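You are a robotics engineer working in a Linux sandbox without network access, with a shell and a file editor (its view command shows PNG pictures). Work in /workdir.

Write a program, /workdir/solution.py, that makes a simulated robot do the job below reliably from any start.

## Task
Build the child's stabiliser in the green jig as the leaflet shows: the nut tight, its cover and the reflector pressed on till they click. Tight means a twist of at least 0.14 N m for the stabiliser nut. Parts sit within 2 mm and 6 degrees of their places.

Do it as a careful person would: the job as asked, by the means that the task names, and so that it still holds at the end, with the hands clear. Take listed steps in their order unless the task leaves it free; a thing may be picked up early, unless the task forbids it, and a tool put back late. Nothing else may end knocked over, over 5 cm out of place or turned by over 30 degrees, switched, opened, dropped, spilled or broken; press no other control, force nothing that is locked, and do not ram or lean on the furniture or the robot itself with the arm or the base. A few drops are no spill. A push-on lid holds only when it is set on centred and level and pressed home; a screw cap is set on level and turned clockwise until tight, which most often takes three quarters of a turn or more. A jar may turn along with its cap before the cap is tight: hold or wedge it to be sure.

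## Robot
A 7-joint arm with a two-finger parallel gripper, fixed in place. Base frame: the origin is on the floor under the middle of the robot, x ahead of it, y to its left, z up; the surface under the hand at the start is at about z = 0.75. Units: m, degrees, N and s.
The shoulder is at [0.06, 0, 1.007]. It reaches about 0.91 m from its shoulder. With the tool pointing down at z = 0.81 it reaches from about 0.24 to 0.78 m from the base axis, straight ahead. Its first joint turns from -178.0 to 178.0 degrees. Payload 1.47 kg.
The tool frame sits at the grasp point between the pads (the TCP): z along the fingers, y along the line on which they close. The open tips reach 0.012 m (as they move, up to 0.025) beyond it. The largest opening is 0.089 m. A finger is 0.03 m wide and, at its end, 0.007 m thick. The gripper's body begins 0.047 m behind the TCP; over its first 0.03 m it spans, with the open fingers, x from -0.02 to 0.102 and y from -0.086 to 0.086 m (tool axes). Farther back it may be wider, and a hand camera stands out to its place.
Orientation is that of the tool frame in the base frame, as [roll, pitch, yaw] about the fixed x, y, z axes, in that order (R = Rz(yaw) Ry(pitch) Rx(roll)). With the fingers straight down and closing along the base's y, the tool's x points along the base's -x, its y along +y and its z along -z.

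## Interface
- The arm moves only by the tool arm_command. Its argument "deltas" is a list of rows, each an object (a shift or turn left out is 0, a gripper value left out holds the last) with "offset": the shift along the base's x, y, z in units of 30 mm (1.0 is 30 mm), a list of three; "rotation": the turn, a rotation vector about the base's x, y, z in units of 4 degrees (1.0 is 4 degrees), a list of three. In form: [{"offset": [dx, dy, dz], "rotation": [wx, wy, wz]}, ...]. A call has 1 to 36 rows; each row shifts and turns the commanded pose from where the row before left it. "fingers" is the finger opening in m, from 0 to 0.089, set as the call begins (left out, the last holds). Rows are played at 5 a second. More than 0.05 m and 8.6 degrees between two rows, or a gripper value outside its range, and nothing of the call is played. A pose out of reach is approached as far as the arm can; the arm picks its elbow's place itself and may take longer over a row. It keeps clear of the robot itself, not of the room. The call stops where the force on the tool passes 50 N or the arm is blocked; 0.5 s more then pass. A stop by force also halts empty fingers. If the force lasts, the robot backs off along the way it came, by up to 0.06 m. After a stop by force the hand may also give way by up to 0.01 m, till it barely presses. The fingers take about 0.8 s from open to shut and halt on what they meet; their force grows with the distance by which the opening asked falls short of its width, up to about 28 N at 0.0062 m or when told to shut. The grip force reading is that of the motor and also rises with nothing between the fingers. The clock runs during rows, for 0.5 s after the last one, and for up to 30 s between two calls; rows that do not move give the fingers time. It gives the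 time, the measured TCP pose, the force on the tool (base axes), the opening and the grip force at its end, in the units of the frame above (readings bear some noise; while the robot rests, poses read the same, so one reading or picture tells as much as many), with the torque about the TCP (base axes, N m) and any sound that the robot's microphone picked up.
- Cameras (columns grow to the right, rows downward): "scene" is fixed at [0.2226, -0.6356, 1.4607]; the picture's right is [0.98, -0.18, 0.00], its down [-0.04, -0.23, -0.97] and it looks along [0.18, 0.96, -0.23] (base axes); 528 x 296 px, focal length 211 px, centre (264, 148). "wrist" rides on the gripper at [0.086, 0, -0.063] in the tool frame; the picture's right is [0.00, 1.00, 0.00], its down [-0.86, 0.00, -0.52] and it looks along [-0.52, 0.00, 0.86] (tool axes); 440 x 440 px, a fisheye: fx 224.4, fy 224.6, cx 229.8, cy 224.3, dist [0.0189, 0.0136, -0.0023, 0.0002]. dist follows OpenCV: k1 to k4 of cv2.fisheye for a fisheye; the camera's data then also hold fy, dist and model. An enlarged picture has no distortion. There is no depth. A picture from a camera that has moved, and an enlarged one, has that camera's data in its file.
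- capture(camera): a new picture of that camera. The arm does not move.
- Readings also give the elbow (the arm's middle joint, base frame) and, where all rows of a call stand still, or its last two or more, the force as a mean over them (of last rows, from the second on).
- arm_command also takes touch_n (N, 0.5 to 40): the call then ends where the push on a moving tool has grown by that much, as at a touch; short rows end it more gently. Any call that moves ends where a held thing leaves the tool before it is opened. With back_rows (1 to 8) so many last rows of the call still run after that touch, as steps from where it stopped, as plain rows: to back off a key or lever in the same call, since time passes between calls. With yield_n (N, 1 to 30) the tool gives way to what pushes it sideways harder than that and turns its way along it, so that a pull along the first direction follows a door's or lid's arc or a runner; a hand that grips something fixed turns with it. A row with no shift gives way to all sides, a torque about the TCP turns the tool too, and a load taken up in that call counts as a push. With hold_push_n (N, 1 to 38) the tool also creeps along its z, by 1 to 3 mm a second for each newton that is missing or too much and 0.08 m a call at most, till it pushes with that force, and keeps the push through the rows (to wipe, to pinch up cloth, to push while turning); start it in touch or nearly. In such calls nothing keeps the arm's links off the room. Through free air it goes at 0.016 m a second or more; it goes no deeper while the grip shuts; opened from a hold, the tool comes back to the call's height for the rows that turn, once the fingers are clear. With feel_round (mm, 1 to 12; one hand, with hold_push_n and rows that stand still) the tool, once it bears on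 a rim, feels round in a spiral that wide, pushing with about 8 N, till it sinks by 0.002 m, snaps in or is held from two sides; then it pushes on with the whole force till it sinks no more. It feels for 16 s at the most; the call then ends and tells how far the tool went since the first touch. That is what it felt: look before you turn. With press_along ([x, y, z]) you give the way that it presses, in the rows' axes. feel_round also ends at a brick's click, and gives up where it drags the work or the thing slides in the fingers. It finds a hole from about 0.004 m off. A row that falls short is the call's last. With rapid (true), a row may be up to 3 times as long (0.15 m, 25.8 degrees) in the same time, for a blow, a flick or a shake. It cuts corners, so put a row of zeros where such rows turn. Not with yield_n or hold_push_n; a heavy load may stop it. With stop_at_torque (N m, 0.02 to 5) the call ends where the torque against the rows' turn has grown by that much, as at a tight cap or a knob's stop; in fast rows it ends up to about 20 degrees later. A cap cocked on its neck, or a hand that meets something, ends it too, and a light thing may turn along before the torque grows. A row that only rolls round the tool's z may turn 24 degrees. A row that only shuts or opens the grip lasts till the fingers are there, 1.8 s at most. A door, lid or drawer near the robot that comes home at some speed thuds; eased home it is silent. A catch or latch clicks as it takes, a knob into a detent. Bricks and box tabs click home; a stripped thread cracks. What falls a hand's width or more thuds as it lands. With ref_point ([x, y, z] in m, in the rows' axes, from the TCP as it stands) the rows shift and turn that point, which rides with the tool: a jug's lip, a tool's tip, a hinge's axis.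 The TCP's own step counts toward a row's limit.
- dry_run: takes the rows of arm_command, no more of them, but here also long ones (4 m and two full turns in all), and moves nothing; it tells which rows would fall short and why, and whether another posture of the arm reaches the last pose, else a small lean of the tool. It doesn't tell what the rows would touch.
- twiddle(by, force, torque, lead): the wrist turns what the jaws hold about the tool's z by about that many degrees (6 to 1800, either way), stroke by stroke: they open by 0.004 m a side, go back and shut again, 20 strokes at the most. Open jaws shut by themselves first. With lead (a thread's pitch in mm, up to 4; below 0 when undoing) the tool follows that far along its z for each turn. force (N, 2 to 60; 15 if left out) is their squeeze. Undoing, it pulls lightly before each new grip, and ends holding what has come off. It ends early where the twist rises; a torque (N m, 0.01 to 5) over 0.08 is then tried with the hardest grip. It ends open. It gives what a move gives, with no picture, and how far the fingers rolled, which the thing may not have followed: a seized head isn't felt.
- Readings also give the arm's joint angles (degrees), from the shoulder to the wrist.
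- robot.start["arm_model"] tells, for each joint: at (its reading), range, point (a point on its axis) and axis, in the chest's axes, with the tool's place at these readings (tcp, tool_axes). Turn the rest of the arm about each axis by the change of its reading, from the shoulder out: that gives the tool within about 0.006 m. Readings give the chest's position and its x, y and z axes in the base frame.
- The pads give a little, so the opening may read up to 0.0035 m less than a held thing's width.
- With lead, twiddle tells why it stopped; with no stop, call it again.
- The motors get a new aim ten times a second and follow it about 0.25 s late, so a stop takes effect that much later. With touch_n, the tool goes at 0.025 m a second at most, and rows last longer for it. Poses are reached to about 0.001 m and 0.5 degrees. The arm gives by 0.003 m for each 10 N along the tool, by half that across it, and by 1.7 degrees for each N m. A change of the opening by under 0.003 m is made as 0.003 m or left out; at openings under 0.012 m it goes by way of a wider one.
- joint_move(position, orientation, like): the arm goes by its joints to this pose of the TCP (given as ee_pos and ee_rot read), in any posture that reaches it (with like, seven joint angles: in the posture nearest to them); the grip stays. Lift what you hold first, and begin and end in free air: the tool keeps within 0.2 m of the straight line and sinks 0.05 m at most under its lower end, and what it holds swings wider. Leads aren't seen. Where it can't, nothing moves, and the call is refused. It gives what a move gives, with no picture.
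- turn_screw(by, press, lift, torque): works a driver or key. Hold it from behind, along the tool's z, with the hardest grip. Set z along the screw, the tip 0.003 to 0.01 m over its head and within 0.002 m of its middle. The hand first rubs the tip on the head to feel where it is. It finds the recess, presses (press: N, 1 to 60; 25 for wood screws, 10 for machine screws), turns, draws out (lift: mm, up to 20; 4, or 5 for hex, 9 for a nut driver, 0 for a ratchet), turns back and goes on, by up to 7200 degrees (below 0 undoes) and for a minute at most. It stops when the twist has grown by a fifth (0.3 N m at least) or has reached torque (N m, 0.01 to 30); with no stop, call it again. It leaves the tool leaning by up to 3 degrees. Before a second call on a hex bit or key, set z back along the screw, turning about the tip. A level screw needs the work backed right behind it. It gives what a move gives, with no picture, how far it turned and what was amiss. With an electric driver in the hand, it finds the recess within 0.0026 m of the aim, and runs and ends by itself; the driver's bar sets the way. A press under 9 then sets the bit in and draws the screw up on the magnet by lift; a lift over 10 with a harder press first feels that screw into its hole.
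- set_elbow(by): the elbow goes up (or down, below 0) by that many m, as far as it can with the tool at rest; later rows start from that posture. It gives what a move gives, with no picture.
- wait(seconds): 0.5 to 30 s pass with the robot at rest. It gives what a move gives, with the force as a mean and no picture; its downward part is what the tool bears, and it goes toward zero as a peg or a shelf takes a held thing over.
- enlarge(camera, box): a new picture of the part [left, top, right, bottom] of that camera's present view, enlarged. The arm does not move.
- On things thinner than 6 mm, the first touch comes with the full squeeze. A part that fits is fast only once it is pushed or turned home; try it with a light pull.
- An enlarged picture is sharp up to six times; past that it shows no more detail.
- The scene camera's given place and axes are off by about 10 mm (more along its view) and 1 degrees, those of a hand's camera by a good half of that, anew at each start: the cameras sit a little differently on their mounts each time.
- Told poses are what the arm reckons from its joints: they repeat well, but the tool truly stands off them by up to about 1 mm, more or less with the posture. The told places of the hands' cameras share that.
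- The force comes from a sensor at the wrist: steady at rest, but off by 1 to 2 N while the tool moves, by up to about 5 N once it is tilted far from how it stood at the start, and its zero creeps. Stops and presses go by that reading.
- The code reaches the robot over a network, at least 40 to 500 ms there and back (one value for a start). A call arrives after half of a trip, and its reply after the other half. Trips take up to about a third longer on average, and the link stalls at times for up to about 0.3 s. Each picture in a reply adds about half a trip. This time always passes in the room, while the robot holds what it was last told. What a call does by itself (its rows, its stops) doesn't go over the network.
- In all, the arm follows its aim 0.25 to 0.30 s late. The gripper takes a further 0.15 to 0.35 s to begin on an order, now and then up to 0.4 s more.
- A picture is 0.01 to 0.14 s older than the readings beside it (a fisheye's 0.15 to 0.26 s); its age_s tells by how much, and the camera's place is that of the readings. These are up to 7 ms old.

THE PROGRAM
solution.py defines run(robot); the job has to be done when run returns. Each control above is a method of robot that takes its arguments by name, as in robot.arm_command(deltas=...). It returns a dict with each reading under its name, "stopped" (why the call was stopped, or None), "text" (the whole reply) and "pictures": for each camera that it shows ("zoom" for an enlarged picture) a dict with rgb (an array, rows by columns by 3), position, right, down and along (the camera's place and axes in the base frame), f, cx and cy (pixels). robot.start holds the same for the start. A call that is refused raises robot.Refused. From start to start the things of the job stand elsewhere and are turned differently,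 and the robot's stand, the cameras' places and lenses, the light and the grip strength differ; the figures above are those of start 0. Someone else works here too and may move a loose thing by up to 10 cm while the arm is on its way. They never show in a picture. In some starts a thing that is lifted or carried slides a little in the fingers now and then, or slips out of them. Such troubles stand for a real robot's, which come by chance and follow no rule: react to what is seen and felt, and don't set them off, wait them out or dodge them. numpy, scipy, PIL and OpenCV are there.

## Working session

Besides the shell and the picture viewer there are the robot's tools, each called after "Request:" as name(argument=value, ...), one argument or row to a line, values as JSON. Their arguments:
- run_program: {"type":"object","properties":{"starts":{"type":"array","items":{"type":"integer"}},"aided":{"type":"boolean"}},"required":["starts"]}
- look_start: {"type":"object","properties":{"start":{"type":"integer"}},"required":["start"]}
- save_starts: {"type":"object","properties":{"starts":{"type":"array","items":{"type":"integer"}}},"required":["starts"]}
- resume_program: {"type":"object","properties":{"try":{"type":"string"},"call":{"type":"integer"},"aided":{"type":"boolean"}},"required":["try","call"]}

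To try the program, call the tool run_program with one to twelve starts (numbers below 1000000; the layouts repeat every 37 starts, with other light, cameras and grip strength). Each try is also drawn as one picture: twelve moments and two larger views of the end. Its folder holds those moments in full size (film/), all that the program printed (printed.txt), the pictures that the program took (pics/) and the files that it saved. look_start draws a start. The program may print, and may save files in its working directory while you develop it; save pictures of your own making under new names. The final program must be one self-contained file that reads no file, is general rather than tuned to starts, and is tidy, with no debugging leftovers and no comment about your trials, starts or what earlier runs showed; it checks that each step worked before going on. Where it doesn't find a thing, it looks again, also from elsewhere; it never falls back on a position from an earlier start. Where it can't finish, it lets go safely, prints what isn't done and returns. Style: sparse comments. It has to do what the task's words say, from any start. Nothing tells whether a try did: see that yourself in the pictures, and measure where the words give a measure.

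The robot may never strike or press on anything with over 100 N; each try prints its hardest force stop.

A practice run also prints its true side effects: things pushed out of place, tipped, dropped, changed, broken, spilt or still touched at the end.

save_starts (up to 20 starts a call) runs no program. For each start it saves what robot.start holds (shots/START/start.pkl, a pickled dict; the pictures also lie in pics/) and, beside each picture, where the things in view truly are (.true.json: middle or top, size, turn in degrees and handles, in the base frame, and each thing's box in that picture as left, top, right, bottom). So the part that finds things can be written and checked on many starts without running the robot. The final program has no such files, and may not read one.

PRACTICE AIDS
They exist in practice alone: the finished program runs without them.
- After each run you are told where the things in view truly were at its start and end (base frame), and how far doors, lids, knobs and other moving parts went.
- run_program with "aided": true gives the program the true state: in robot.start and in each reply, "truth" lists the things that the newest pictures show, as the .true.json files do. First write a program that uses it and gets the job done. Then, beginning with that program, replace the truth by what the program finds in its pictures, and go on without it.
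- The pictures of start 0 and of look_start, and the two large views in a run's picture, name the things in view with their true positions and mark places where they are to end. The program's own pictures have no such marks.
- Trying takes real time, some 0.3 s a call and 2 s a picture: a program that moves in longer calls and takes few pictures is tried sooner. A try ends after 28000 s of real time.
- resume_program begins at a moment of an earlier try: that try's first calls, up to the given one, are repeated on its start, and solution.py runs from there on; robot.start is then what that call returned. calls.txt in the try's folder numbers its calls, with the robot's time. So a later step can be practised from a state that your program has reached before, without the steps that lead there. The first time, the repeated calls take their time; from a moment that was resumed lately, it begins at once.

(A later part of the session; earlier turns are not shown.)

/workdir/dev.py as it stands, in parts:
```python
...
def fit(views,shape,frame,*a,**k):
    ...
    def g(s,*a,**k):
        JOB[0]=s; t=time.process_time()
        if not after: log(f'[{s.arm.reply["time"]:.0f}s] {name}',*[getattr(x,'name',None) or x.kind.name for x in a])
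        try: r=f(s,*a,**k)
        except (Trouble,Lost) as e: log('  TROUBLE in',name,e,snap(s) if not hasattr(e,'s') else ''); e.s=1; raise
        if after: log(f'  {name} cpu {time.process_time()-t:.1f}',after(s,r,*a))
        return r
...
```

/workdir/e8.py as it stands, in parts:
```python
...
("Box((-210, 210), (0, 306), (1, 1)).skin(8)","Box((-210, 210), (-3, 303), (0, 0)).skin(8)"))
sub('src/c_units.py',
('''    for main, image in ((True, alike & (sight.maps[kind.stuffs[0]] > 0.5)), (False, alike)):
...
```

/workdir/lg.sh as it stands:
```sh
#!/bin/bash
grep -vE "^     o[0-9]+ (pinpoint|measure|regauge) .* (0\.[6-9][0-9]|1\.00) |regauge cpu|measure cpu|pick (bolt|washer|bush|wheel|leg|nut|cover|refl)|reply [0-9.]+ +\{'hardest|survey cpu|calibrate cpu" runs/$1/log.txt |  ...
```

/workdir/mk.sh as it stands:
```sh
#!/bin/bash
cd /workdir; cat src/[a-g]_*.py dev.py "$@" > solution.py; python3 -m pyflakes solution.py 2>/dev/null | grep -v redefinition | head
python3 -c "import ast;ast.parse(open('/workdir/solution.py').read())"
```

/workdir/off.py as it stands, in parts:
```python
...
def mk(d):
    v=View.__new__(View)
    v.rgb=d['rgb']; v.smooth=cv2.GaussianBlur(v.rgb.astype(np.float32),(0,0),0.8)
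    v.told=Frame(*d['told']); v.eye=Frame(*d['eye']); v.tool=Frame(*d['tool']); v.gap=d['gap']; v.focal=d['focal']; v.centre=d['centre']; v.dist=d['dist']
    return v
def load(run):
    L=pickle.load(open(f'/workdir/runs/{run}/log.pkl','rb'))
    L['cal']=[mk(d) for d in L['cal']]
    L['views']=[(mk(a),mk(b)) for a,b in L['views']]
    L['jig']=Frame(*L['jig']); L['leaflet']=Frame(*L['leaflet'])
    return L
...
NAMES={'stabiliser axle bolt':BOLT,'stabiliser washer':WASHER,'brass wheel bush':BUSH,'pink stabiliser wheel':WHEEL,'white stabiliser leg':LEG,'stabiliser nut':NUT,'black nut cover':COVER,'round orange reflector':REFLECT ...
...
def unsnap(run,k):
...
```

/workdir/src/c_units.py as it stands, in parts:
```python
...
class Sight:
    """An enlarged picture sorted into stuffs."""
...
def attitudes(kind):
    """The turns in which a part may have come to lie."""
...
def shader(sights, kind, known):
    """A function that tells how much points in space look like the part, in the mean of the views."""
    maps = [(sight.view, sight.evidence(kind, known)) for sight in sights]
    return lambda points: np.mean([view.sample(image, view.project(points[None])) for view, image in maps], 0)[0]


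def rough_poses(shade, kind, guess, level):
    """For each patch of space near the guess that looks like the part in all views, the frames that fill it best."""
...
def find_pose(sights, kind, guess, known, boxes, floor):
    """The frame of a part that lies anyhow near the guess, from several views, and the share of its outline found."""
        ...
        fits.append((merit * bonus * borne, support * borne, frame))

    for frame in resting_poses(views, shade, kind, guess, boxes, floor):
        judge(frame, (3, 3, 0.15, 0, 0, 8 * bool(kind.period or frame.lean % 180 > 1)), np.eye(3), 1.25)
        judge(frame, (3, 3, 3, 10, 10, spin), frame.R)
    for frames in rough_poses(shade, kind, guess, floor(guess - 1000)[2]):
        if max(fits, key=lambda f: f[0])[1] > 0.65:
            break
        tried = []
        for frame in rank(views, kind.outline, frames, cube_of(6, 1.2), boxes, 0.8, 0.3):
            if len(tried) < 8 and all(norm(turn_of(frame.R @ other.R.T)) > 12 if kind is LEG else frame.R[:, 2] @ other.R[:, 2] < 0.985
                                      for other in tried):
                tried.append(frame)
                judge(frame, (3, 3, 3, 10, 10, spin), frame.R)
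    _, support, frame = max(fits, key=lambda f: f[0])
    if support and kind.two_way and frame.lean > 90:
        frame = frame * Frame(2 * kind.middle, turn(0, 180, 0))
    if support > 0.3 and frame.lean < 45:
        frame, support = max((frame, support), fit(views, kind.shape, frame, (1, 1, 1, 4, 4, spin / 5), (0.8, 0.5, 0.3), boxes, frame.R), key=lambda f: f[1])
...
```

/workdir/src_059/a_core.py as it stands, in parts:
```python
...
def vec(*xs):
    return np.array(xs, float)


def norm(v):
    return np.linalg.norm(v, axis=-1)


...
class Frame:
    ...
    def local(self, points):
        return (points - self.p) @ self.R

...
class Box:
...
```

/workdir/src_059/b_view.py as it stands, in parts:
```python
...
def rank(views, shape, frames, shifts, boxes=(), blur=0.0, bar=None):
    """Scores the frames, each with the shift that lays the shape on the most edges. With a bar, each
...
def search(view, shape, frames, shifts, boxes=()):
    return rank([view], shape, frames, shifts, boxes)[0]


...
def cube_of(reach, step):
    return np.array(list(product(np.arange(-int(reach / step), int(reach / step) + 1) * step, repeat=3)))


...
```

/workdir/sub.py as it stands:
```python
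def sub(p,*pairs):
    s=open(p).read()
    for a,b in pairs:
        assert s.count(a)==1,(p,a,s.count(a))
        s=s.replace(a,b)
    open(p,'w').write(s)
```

Request:
resume_program(
  try="052_start63",
  call=205,
  aided=true,
)

```text
start 63: the program ran to its end; ended at 1807 s after 424 calls; force stops 0; side effects: none; picture: runs/064_start63/film.png
truly, at the start (base frame, m): stabiliser axle bolt middle [0.416, 0.289, 0.782], turned -111.0 degrees; stabiliser washer middle [0.581, 0.177, 0.771], turned -55.0 degrees; brass wheel bush middle [0.503, 0.367, 0.767], turned -71.0 degrees; pink stabiliser wheel middle [0.236, 0.626, 0.766], turned 40.0 degrees; stabiliser washer middle [0.607, 0.14, 0.771], turned -55.0 degrees; white stabiliser leg middle [0.643, 0.205, 0.79], turned -45.0 degrees; stabiliser washer middle [0.633, 0.103, 0.771], turned -55.0 degrees; stabiliser nut middle [0.427, 0.654, 0.754], turned -3.0 degrees; black nut cover middle [0.264, 0.521, 0.759], turned 51.0 degrees; round orange reflector middle [0.468, 0.217, 0.757], turned 2.0 degrees; stabiliser leaflet middle [0.592, 0.464, 0.883], turned -45.0 degrees
truly, at the end (base frame, m): pink stabiliser wheel middle [0.424, 0.381, 0.788], turned 37.0 degrees; stabiliser washer middle [0.424, 0.382, 0.807], turned -12.0 degrees; white stabiliser leg middle [0.479, 0.328, 0.828], turned -45.0 degrees; stabiliser washer middle [0.425, 0.381, 0.813], turned 14.0 degrees; black nut cover middle [0.424, 0.382, 0.824], turned 20.0 degrees; round orange reflector middle [0.4, 0.373, 0.796], turned -76.0 degrees; stabiliser leaflet middle [0.592, 0.464, 0.883], turned -45.0 degrees; washer peg board middle [0.607, 0.14, 0.762], turned -55.0 degrees; leg rest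 middle [0.639, 0.209, 0.778], turned -45.0 degrees; reflector rest middle [0.743, 0.219, 0.756], turned -45.0 degrees
nut: chaos
nut: the nut is not in the fingers
nut: the nut is not in the fingers
nut: the nut is not in the fingers
nut: the nut is not in the fingers
nut: the move ended early
cover: chaos
reflector: chaos
reflector: the reflector is no longer where it was
lost dev time cap
```

```bash
cd /workdir && r=$(ls runs | tail -1); echo $r; ./lg.sh $r 140 | grep -vE "POSTURE|support|best_of [a-z]+ (0.[6-9]|1)|find_pose"
```

```text
064_start63
STEP nut t=481.8 s1
 plan_pick cpu 1.3 nut angles [7. 60. 0.] gap 31 room 8.0 pad [-12. -0. 22.4]
 reply 527.7 {'OOR': 'row 1'} [112. -12. -73. 125. 64. 44. -105.]
 ELBOW [0.2789, -0.1639, 1.1238] [0.124, -0.0239, 1.297] [132. -68. -81. 128. -36. 28. -36.] [112. -12. -73. 125. 64. 44. -105.] dt 2.5 move
 CHAOS drop nut [-25. 10. 92.]
 o006 find_on_axis nut 0.34 [0.2 -0.4 65.3] lean 0 moved [-0.1 0.1 -0.3]
 o007 check_assembly nut 0.26 [-1.5 -2.6 74.5] lean 26 moved [-1.3 -0.1 1.]
[562s] seek nut
 o008 LOCATE nut guess [-26.5 16.7 34.7] 0.93 [-27.6 10. 44.] true-est [0.3 1. -0.4] tilt 90 est 90
 plan_pick cpu 0.2 nut None
 plan_pick cpu 23.1 nut angles [-65. 56. 0.] gap 24 room 0.5 ROUGH pad [-9. -0. 20.]
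 plan_pick cpu 1.2 nut angles [133. 20. 10.] gap 24 room 0.6 ROUGH ROUGH pad [-12. -0. 21.3]
 TROUBLE in pick the nut is not in the fingers s2
 o012 find_on_axis nut 0.36 [0.2 -0.5 65.1] lean 0 moved [-0.2 -0.1 -0.4]
 o013 check_assembly nut 0.27 [-4.9 0.4 79.9] lean 27 moved [0.2 -0.8 -0.4]
[646s] seek nut
 o014 LOCATE nut guess [-28.8 10.1 34.7] 0.78 [-27.2 11.2 43.4] true-est [-0.7 0.4 0.2] tilt 90 est 90
 plan_pick cpu 0.1 nut None
 plan_pick cpu 0.7 nut angles [-47. 64. 0.] gap 24 room 0.8 ROUGH pad [-14. 0. 23.]
 plan_pick cpu 0.7 nut angles [-53. 64. -10.] gap 24 room 1.0 ROUGH ROUGH pad [-14. -0. 21.9]
 o016 pinpoint nut 0.55 [-22.6 9.9 44.1] lean 90 moved [0.6 0.2 -0.5]
 TROUBLE in pick the nut is not in the fingers s3
[704s] seek nut
 o018 LOCATE nut guess [-27.7 21.2 34.7] 0.87 [-27. 10.8 43.] true-est [-0.6 0.8 0.6] tilt 90 est 90
 plan_pick cpu 0.1 nut None
 plan_pick cpu 0.8 nut angles [-47. 64. 0.] gap 24 room 1.2 ROUGH pad [-14. -0. 23.]
 plan_pick cpu 1.0 nut angles [-53. 64. -10.] gap 24 room 0.6 ROUGH ROUGH pad [-14. 0. 21.9]
 TROUBLE in pick the nut is not in the fingers s4
[751s] seek nut
 o022 LOCATE nut guess [-18.7 16.5 34.7] 0.94 [-27.8 13.5 43.6] true-est [-0.9 0.4 0.] tilt 90 est 90
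 plan_pick cpu 0.1 nut None
 plan_pick cpu 3.3 nut angles [107. 38. 0.] gap 24 room 0.5 ROUGH pad [-14. -0. 23.]
 plan_pick cpu 1.5 nut angles [131. 20. 10.] gap 24 room 0.7 ROUGH ROUGH pad [-12. 0. 21.8]
 TROUBLE in pick the nut is not in the fingers s5
[803s] seek nut
 o026 LOCATE nut guess [-24.8 4.3 34.7] 0.83 [-27.6 13.9 43.1] true-est [-0.4 0.2 0.5] tilt 90 est 90
 plan_pick cpu 0.1 nut None
 plan_pick cpu 1.3 nut angles [-66. 64. 0.] gap 24 room 2.0 ROUGH pad [-14. -0. 21.]
[856s] put_down
 plan_rest cpu 0.1 [-119. 19. 4.7] lean 29 tool [136. 4. -0.]
 reply 865.2 stopped in row 3: the held thing left the tool; the commanded pose is now the measured one {'heard': 'thud'} 
 TROUBLE in put_down the move ended early s6
[869s] seek nut
 o031 LOCATE nut guess [-221.8 26.3 0.] 0.74 [-221.3 25.8 4.4] true-est [-0.9 -0.2 0.2] tilt 180 est 1
 plan_pick cpu 0.3 nut angles [-146. 0. 0.] gap 31 room 8.0 pad [0. -0. 21.2]
[925s] insert nut
 reply 929.1 {'OOR': 'row 1'} [59. 37. 11. 95. -9. 49. -141.]
 ELBOW [0.2861, 0.1431, 1.1371] [0.1641, 0.1909, 1.21] [22. 59. 64. 91. -57. 67. -116.] [59. 37. 11. 95. -9. 49. -141.] dt 4.0 moved [0.1 0.
 push 4 foot [-0.1 0.2 72.8] F [0. -0.1 0.] gap 16.6
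 o038 find_on_axis nut 0.93 [-0.1 -0. 72.9] lean 0 moved [0.1 -0.1 -0.1]
 reply 1020.0 {'fingers rolled': 1150.0, 'strokes': 7} 
 o039 find_on_axis nut 0.92 [-0. -0.4 68.4] lean 0 moved [0.3 -0.1 -0.4]
 reply 1101.8 {'fingers rolled': 1020.0, 'strokes': 7} 
 o040 find_on_axis nut 0.67 [-0.1 -0.4 64.] lean 0 moved [0.3 -0. -0.5]
 reply 1132.8 the twist at the wrist rose to the torque asked for {'fingers rolled': 1.0, 'strokes': 2} 
 o041 find_on_axis nut 0.75 [0.3 0.2 64.] lean 0 moved [0.1 -0.1 -0.2]
STEP cover t=1137.9 s7
 plan_pick cpu 0.3 cover angles [130. 0. 0.] gap 40 room 8.0 pad [0. -0. 17.9]
 CHAOS drop cover [0. -28. 88.]
 o047 find_on_axis cover 0.41 [0.2 -0.7 63.6] lean 0 moved [0.5 -0.3 -1.]
 o048 check_assembly cover 0.41 [0.3 -0.4 66.3] lean 6 moved [-1.4 0.9 1.4]
[1188s] seek cover
 o050 LOCATE cover guess [-3.7 -32.8 34.7] 0.86 [0.7 -29. 43.6] true-est [-1. 0.6 1.] tilt 0 est 0
 plan_pick cpu 21.1 cover None
 plan_pick cpu 84.9 cover None
 plan_pick cpu 3.9 cover angles [-155. 30. -10.] gap 33 room 1.1 ROUGH ROUGH pad [-14. 0. 21.1]
[1285s] put_down
 plan_rest cpu 0.1 [-117. -26. 0.] lean 0 tool [136. 31. 0.]
 push 3 foot [-116.9 -26. 1.2] F [-0.1 0.2 -0.1] gap 25.2
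 plan_pick cpu 0.3 cover angles [115. 0. 0.] gap 40 room 8.0 pad [0. -0. 17.9]
[1317s] insert cover
 push 4 foot [0.2 0.7 66.2] F [-0.3 0. 0.9] gap 25.5
 reply 1337.6 {'heard': 'snap'} 
 push 30 foot [0. 1.6 61.5] F [-4.3 -4.1 15.9] gap 25.5
 o061 find_on_axis cover 1.00 [0.6 0.4 64.7] lean 0 moved [-0.2 0. 0.5]
[1342s] press_home cover
STEP reflector t=1343.5 s8
 plan_pick cpu 0.2 reflector angles [10. 0. 0.] gap 37 room 8.0 pad [0. -0. 20.9]
 CHAOS drop reflector [22. -28. 76.]
[1390s] seek reflector
 o067 LOCATE reflector guess [10.3 -24.3 34.7] 0.38 [-10.5 -22.4 46.2] true-est [-1.8 0. 0.4] tilt 129 est 176
 o068 LOCATE reflector guess [-19.8 -17.1 34.7] 0.33 [-12.4 -22. 41.5] true-est [-0.7 -1.6 5.2] tilt 129 est 174
 reply 1518.5 stopped in row 7: the arm was blocked (arm near the robot's body); the commanded pose is now the measured one {} 
 o069 LOCATE reflector guess [-345.6 -122.5 0.] 0.29 [-366.3 -143. 7.3] true-est [335. -166.5 39.3] tilt 129 est 113
 o070 LOCATE reflector guess [-361.6 -52.9 0.] 0.00
 o071 LOCATE reflector guess [-373.9 95.2 0.] 0.00
 o072 LOCATE reflector guess [-394. -83.8 0.] 0.00
 o073 LOCATE reflector guess [-401.9 88.2 0.] 0.00
 o074 LOCATE reflector guess [159.8 -24.6 8.] 0.01 [155.4 -28. 8.2] true-est [-115.1 121.3 38.4] tilt 129 est 83
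 o075 LOCATE reflector guess [160.3 23.2 8.] 0.00 [153.1 27.7 8.1] true-est [-152.8 80.3 38.5] tilt 129 est 85
 o076 LOCATE reflector guess [-515. 20.7 0.] 0.00
 reply 1679.8 {'OOR': 'row 1'} [60. 41. 22. 94. 20. 33. -74.]
 ELBOW [0.251, 0.185, 1.1411] [0.155, 0.2079, 1.197] [35. 57. 56. 93. -30. 36. -43.] [60. 41. 22. 94. 20. 33. -74.] dt 3.3 moved [0.7 -0.5 -
 o077 LOCATE reflector guess [415.4 -31.2 0.] 0.00
 o078 LOCATE reflector guess [640.9 76.3 0.] 0.38 [637.6 76.7 28.4] true-est [-529.9 388.5 18.2] tilt 129 est 96
 o079 best_of reflector 0.41 [645.7 81.5 29.] lean 96 moved [-0.7 0.5 -0.4]
 plan_pick cpu 0.1 reflector None
 plan_pick cpu 1.2 reflector angles [-21. 48. 0.] gap 30 room 8.0 ROUGH pad [-5. -0. 20.9]
 o080 pinpoint reflector 0.13 [643.7 81.1 29.1] lean 96 moved [0.2 -0.3 0.1]
 o082 pinpoint reflector 0.30 [644.2 80.6 40.8] lean 98 moved [0.2 -0.9 0.8]
 o083 pinpoint reflector 0.33 [643.9 70. 29.] lean 96 moved [0.1 -0.4 0.1]
 TROUBLE in pick the reflector is no longer where it was s9
END 1 bolt[-1.2, -0.3, 44.6] wheel[-0.5, -1.0, 38.6] washer[-1.2, -0.3, 57.6] leg[75.9, 0.4, 78.6] washer[0.3, -0.3, 63.6] nut[-1.2, -0.3, 6
```

```bash
cd /workdir && ls runs | tail -2 && cat mo.py && ls runs/064_start63 | grep -E "o06[6-9]|o07[89]" && python3 mo.py 064_start63 420 67 68 78
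```

```text
063_start63
064_start63
import sys,glob,cv2,numpy as np
from PIL import Image
run=sys.argv[1]; size=int(sys.argv[2]); ims=[]
for n in sys.argv[3:]:
    r=run
    if ':' in n: r,n=n.split(':')
    f=glob.glob(f'/workdir/runs/{r}/o{int(n):03d}_*.jpg')[0] if n.isdigit() else f'/workdir/runs/{r}/{n}.jpg'
    im=np.array(Image.open(f))
    for k in range(im.shape[1]//im.shape[0]):
        t=cv2.resize(im[:,k*im.shape[0]:(k+1)*im.shape[0]],(size,size),interpolation=cv2.INTER_AREA); cv2.putText(t,n,(3,14),0,0.5,(0,255,255),1); ims.append(t)
c=min(len(ims),1320//size); o=np.zeros((size*((len(ims)+c-1)//c),size*c,3),np.uint8)
for k,i in enumerate(ims): o[k//c*size:k//c*size+size,k%c*size:k%c*size+size]=i
Image.fromarray(o).save('/workdir/pics/a.png')
o066_reflector_regauge_86.jpg
o067_reflector_locate_37.jpg
o068_reflector_locate_32.jpg
o069_reflector_locate_28.jpg
o078_reflector_locate_37.jpg
o079_reflector_best_of_40.jpg
```

View /workdir/pics/a.png

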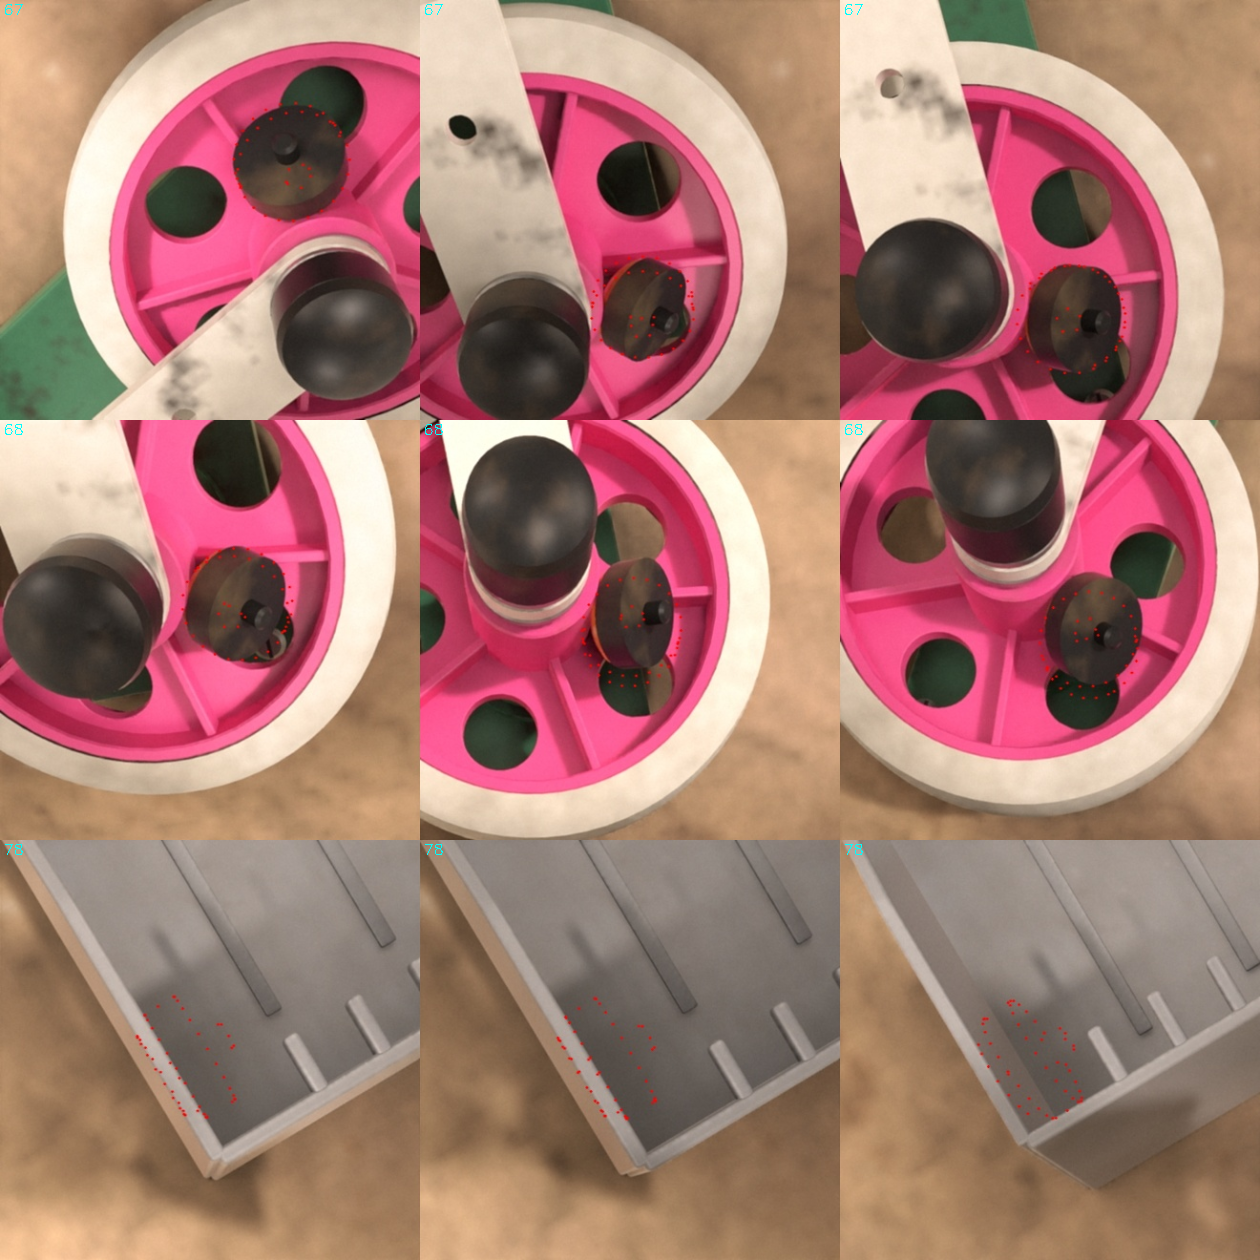

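```bash
cd /workdir && cat src/b_view.py | sed -n 95,203p; grep -l "l%03d\|/l0\|l\*.pkl\|l\[0-9" t*.py ev.py 2>/dev/null
```

```text
            along = view.project(points + 0.1 * edges[:, 3:] @ frame.R.T) - view.project(points)
            u, v = (along / (norm(along)[:, None] + 1e-9)).T
            t = view.sample(tensor, view.project(points + shifts[:, None]))
            across = np.sqrt(np.maximum(t[..., 0] * v * v - 2 * t[..., 1] * u * v + t[..., 2] * u * u, 0))
            lengthwise = np.sqrt(np.maximum(t[..., 0] + t[..., 2] - across ** 2, 0))
            hits = np.tanh(np.maximum(across - 1.5 * lengthwise, 0) / (3 if blur else 6))
            score += hits.mean(1) if bar is None else (hits - bar).sum(1)
    return [frames[k].moved(shifts[scores[k].argmax()]) for k in np.argsort(-scores.max(1), kind="stable")]


def search(view, shape, frames, shifts, boxes=()):
    return rank([view], shape, frames, shifts, boxes)[0]


def spins(frame, angles, pivot=None, axis=UP):
    """The frame turned by each of the angles about an axis through the pivot."""
    pivot = frame.p if pivot is None else pivot
    return [Frame(pivot, turn(*axis * angle)) * frame.moved(-pivot) for angle in angles]


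def grid_of(reach, step, a=(1, 0, 0), b=(0, 1, 0)):
    line_ = np.arange(-int(reach / step), int(reach / step) + 1) * step
    return np.array([i * vec(*a) + j * vec(*b) for i in line_ for j in line_])


def cube_of(reach, step):
    return np.array(list(product(np.arange(-int(reach / step), int(reach / step) + 1) * step, repeat=3)))


def softened(misses, width):
    return np.sign(misses) * width * np.sqrt(np.log1p((misses / width) ** 2))


def match(view, shape, frame, reach, boxes=()):
    """Pairs the outline with edges; gives a function for their distance in mm, and their weights."""
    edges = view.outline(shape, frame, boxes)
    if len(edges) < 8:
        return (lambda frame, eye=None: np.zeros(0)), np.zeros(0)
    pixels, across, weight = view.edges(frame(edges[:, :3]), edges[:, 3:] @ frame.R.T, reach)
    scale = view.scale(frame(edges[:, :3].mean(0)))
    return (lambda frame, eye=None: ((view.project(frame(edges[:, :3]), eye) - pixels) * across).sum(1) / scale), weight


def fit(views, shape, frame, slack, reaches=(1.0, 0.5, 0.3), boxes=(), axes=np.eye(3), prior=None):
    """Lays the shape on the pictures' edges. The slack is the doubt in each shift and turn along the
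    axes. Gives the frame and the share of the outline that was found."""
    slack, prior = vec(*slack), prior or frame

    def posed(x):
        return Frame(prior.p + axes @ (x[:3] * slack[:3]), turn(*axes @ (x[3:] * slack[3:])) @ prior.R)

    x = np.r_[(frame.p - prior.p) @ axes, turn_of(frame.R @ prior.R.T) @ axes] / np.maximum(slack, 1e-9) * (slack > 0)
    for reach in reaches:
        pairs = [match(view, shape, posed(x), reach, boxes) for view in views]
        x = least_squares(lambda x: np.concatenate(
            [softened(miss(posed(x)), reach / 2) * weight / 0.25 for miss, weight in pairs] + [x]), x, method="lm").x
    hits = np.concatenate([(np.abs(miss(posed(x))) < max(0.3, 0.8 / view.scale(frame.p))) * weight
                           for view, (miss, weight) in zip(views, pairs)])
    return posed(x), hits.mean() if len(hits) else 0.0


def ramp(x, low, high):
    return np.clip((x - low) / (high - low), 0, 1)


def tints(rgb):
    """Redness, yellowness and brightness on a log scale."""
    r, g, b = np.moveaxis(np.log(rgb.astype(np.float32) + 10), -1, 0)
    return r - g, g - b, (r + g + b) / 3


def ground(centre, yaw, half_x, half_y, step):
    """A level grid of points."""
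    x, y = np.meshgrid(np.arange(-half_x, half_x + step / 2, step), np.arange(-half_y, half_y + step / 2, step))
    return upright(centre, yaw)(np.dstack([x, y, 0 * x]))


class Camera:
    def __init__(self, arm):
        self.arm = arm
        self.error = Frame((0, 0, 0))
        self.mounts = []
        self.lens = self.view(arm.robot.start["pictures"]["wrist"])

    def view(self, picture):
        view = View(picture, self.arm.tool, self.arm.gap, self.error)
        if len(self.mounts) < 40:
            self.mounts.append(self.arm.tool.inverse() * view.told)
            R = Rotation.from_matrix([m.R for m in self.mounts]).mean().as_matrix()
            self.told_mount = Frame(np.mean([m.p for m in self.mounts], 0), R)
        view.tool = view.told * self.told_mount.inverse()
        return view

    @property
    def mount(self):
        return self.told_mount * self.error

    def wide(self):
        return self.view(self.arm.robot.capture(camera="wrist")["pictures"]["wrist"])

    def close(self, point, radius):
        """An enlarged picture of the ball of this radius round the point."""
        eye = self.arm.tool * self.mount
        half = np.clip(self.lens.focal[0] * np.arctan(radius / norm(point - eye.p)), 32, 130)
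        x, y = np.clip(self.lens.project(point, eye), half, vec(*self.lens.rgb.shape[1::-1]) - half)
        box = [float(c) for c in (x - half, y - half, x + half, y + half)]
        return self.view(self.arm.robot.enlarge(camera="wrist", box=box)["pictures"]["zoom"])


t49.py
t51.py
```

```bash
cd /workdir && cat > t66.py <<'E'
from off import *
def loc(run,k):
    d=pickle.load(open(f'/workdir/runs/{run}/l{k:03d}.pkl','rb'))
    boxes=[Box(*sp,Frame(p,R)) for sp,p,R in d['boxes']]
    sights=[Sight(mk(v),d['tint'],boxes) for v in d['views']]
    return d,sights,boxes,globals()[d['kind'].upper()]
if __name__=='__main__':
  s=unsnap('064_start63',9)
  for k in (67,68):
    d,sights,boxes,kind=loc('064_start63',k); views=[x.view for x in sights]
    tr=[x for x in d['truth'] if NAMES.get(x['name']) is kind][0]; c=vec(*tr['centre'])*1e3; print(s.jig.local(c),tr['tilt'])
    shade=shader(sights,kind,d['known'])
    for frames in rough_poses(shade,kind,d['guess'],s.level):
        print('patch',s.jig.local(frames[0](kind.middle)),np.round(np.percentile([f.lean for f in frames],[0,10,25,50,75,90,100])),len(attitudes(kind)))
        r=rank(views,kind.outline,frames,cube_of(6,1.2),boxes,0.8,0.3)
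        print([(int(f.lean),int(norm(f(kind.middle)-c))) for f in r[:40]])
        for f in r[:60]:
            if abs(f.lean-129)<15:
                F,sup=fit(views,kind.outline,f,(3,3,3,10,10,0),(2.5,1.5,1,.6,.4),boxes,f.R); print('   ',int(F.lean),round(sup,2),F(kind.middle)-c,shade(F(kind.body)).mean())
E
python3 t66.py 2>&1 | cut -c1-420 | head -50
```

```text
[-11.76 -23.67  46.62] 129
patch [-12.75 -25.08  44.9 ] [  0.  37.  60.  90. 120. 143. 180.] 197
[(0, 2), (18, 1), (11, 1), (21, 2), (26, 2), (8, 2), (32, 2), (16, 3), (28, 2), (29, 1), (14, 1), (37, 2), (35, 1), (20, 2), (40, 1), (23, 1), (24, 3), (34, 3), (41, 3), (44, 2), (46, 0), (38, 1), (42, 0), (50, 1), (48, 1), (31, 3), (139, 2), (33, 2), (161, 3), (49, 1), (153, 3), (27, 2), (147, 1), (180, 3), (57, 3), (123, 0), (52, 1), (39, 3), (158, 1), (52, 3)]
    128 0.71 [ 0.67 -0.53  0.2 ] -0.07519644
    128 0.72 [ 0.69 -0.53  0.15] -0.08026695
    128 0.7 [ 0.69 -0.54  0.16] -0.073970236
    128 0.7 [ 0.66 -0.52  0.23] -0.06432583
    152 0.47 [ 1.44 -0.23 -0.29] -0.09996805
    157 0.5 [ 1.35 -0.08 -0.03] -0.107548654
    153 0.42 [ 1.7  -0.42 -0.18] -0.13144816
    133 0.39 [ 0.98 -0.91  0.28] -0.035563473
patch [  9.37 -26.53  23.37] [  0.  37.  60.  90. 120. 143. 180.] 197
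[(21, 34), (14, 32), (8, 33), (16, 35), (11, 32), (18, 32), (0, 34), (28, 34), (23, 33), (20, 34), (29, 32), (26, 32), (24, 34), (32, 33), (34, 34), (37, 32), (27, 34), (33, 32), (35, 32), (31, 35), (41, 34), (38, 32), (40, 31), (42, 30), (39, 35), (48, 35), (44, 31), (46, 30), (36, 35), (52, 36), (46, 37), (50, 29), (45, 31), (40, 35), (57, 39), (49, 32), (153, 31), (145, 33), (52, 32), (139, 34)]
    148 0.3 [ 15.85 -21.38 -24.45] -0.54713607
    156 0.26 [ 14.34 -22.15 -24.59] -0.5442947
    150 0.25 [ 15.31 -21.37 -23.18] -0.57940614
    125 0.33 [ 16.51 -19.9  -22.17] -0.4519397
    126 0.29 [ 13.93 -21.98 -21.59] -0.47009626
    132 0.28 [ 13.44 -21.46 -21.14] -0.4659245
    133 0.25 [ 15.01 -24.34 -18.28] -0.4566069
patch [-15.27 -20.87  21.62] [  0.  37.  60.  90. 120. 143. 180.] 197
[(18, 27), (11, 24), (29, 28), (26, 25), (35, 26), (21, 24), (40, 27), (32, 24), (0, 24), (23, 28), (38, 26), (42, 29), (14, 24), (8, 24), (46, 27), (20, 25), (49, 29), (44, 24), (37, 24), (28, 24), (50, 26), (33, 24), (155, 21), (27, 25), (163, 21), (158, 20), (151, 19), (171, 21), (45, 26), (148, 20), (16, 33), (159, 19), (142, 19), (145, 20), (138, 20), (135, 19), (147, 20), (140, 19), (56, 27), (125, 19)]
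    154 0.28 [ -4.31   6.76 -16.63] -0.1619053
    135 0.29 [ -3.84   5.73 -16.18] -0.13709635
    141 0.29 [ -4.19   5.56 -15.84] -0.054248504
    152 0.31 [ -4.21   5.02 -15.98] -0.16279499
    126 0.36 [ -4.35   5.17 -15.79] -0.010948529
    132 0.27 [ -4.95   5.46 -15.6 ] -0.07098441
    136 0.3 [ -4.37   5.25 -15.18] -0.06782352
    160 0.32 [ -4.41   6.21 -17.26] -0.15859722
    136 0.29 [ -4.29   5.35 -17.05] -0.16601047
    147 0.28 [ -6.12   5.66 -22.51] -0.27109215
    127 0.28 [ -3.88   5.99 -16.14] -0.13949874
    125 0.29 [ -4.01   6.39 -17.28] -0.017754078
[-11.76 -23.67  46.62] 129
patch [-12.96 -24.05  41.88] [  0.  37.  60.  90. 120. 143. 180.] 197
[(0, 4), (8, 4), (16, 4), (24, 5), (11, 3), (21, 3), (28, 4), (20, 1), (34, 5), (14, 3), (31, 2), (39, 5), (18, 3), (41, 7), (32, 3), (23, 2), (37, 3), (123, 1), (26, 3), (43, 5), (27, 2), (46, 6), (153, 4), (36, 2), (29, 2), (161, 1), (57, 2), (147, 0), (168, 2), (49, 5), (180, 3), (139, 1), (144, 1), (158, 1), (156, 0), (48, 4), (129, 1), (52, 4), (171, 3), (35, 3)]
    128 0.86 [ 0.58 -0.53 -0.12] -0.08654322
    128 0.86 [ 0.57 -0.52 -0.1 ] -0.09656053
    128 0.85 [ 0.57 -0.51 -0.1 ] -0.08641372
    128 0.85 [ 0.58 -0.54 -0.12] -0.091326475
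    151 0.47 [ 0.95 -0.26  0.3 ] -0.14685163
    155 0.43 [ 1.07 -0.61  0.24] -0.08012996
    155 0.45 [ 0.95 -0.67  0.43] -0.077351965
    151 0.46 [ 1.3  -0.15 -0.18] -0.16659492
    128 0.85 [ 0.57 -0.52 -0.11] -0.09372318
    154 0.39 [1.28 0.45 1.05] -0.13830084
patch [-10.58 -23.77  23.61] [  0.  37.  60.  90. 120. 143. 180.] 197
[(14, 21), (27, 20), (33, 21), (0, 21), (23, 24), (20, 20), (8, 21), (18, 26), (40, 20), (36, 20), (11, 21), (38, 23), (45, 24), (16, 26), (29, 25), (155, 19), (43, 20), (28, 29), (148, 18), (21, 31), (171, 17), (163, 19), (47, 20), (26, 29), (130, 16), (31, 20), (140, 16), (41, 29), (180, 19), (40, 21), (136, 18), (24, 23), (34, 25), (49, 20), (159, 17), (37, 28), (55, 27), (39, 20), (60, 22), (120, 16)]
    130 0.27 [ -4.65   4.07 -14.42] -0.3136175
```

```bash
cd /workdir && python3 - <<'E'
from sub import sub
sub('src/c_units.py',
('''        tried = []
        for frame in rank(views, kind.outline, frames, cube_of(6, 1.2), boxes, 0.8, 0.3):
            if len(tried) < 8''','''        face_up, face_down = [], []
        for frame in rank(views, kind.outline, frames, cube_of(6, 1.2), boxes, 0.8, 0.3):
            tried = face_down if frame.lean > 110 else face_up
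            if len(tried) < 8'''))
E
cat > t67.py <<'E'
from off import *
from t66 import loc
import re,os
cases=[]
for r in sorted(os.listdir('runs')):
    if r<'045': continue
    for f in sorted(glob.glob(f'runs/{r}/l[0-9]*.pkl')):
        k=int(f[-7:-4]); g=glob.glob(f'runs/{r}/o{k:03d}_*')[0]
        if re.search('reflector|cover',g): cases.append((r,k,int(g.split('_')[-1][:-4])))
print(len(cases))
for r,k,old in cases:
    d,sights,boxes,kind=loc(r,k); s=unsnap(r,sorted(int(os.path.basename(f)[1:-4]) for f in glob.glob(f'runs/{r}/s[0-9]*.pkl'))[-1]) if glob.glob(f'runs/{r}/s[0-9]*.pkl') else None
    if s is None: continue
    t=time.time(); F,sup=find_pose(sights,kind,d['guess'],d['known'],boxes,s.on_ground)
    print(r,k,kind.name,old,int(sup*100),F and (s.jig.local(F(kind.middle)).round(),int(F.lean)),round(time.time()-t,1),flush=True)
E
timeout 550 python3 t67.py 2>&1 | cut -c1-120
```

```text
89
045_start22 99 reflector 67 67 (array([309., 154.,   7.]), 2) 20.5
045_start22 102 reflector 84 84 (array([309., 154.,   8.]), 3) 2.8
045_start22 105 reflector 82 82 (array([309., 153.,   9.]), 0) 3.5
045_start22 108 reflector 68 68 (array([309., 154.,   7.]), 0) 2.9
045_start22 111 reflector 72 72 (array([309., 154.,   8.]), 3) 3.1
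045_start22 112 reflector 16 12 (array([228.,  82.,   3.]), 89) 48.3
045_start22 113 reflector 36 28 (array([148.,  83.,   9.]), 115) 48.9
045_start22 114 reflector 13 20 (array([261.,  88.,  24.]), 87) 49.5
045_start22 115 reflector 0 0 (array([155., -19.,   8.]), 154) 15.6
045_start22 116 reflector 0 1 (array([-31., -12.,  46.]), 171) 13.8
045_start22 119 reflector 86 86 (array([309., 154.,   8.]), 0) 2.0
045_start23 3 cover 31 37 (array([163.,  72.,  18.]), 83) 36.1
045_start23 4 cover 0 0 (array([157., -18.,  10.]), 160) 15.3
045_start23 5 cover 0 0 (array([98.,  4., 21.]), 91) 17.3
045_start23 6 cover 0 0 None 0.3
045_start23 7 cover 37 37 (array([260., 149.,  32.]), 101) 52.4
045_start23 8 cover 0 0 None 1.2
045_start23 9 cover 0 0 None 58.3
045_start23 10 cover 34 34 (array([642.,  70.,  37.]), 83) 61.2
045_start23 12 cover 22 77 (array([-368.,  -47.,    9.]), 0) 64.9
```

```bash
cd /workdir && sed -i "s/if r<'045': continue/if r<'064': continue/; s/^for r,k,old in cases:/for r,k,old in cases[:3]:/" t67.py && timeout 300 python3 t67.py | cut -c1-120; ./mk.sh
```

```text
13
064_start63 50 cover 86 86 (array([  1., -29.,  44.]), 0) 61.3
064_start63 67 reflector 37 72 (array([-11., -24.,  47.]), 128) 20.0
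064_start63 68 reflector 32 85 (array([-11., -24.,  47.]), 128) 20.0
```

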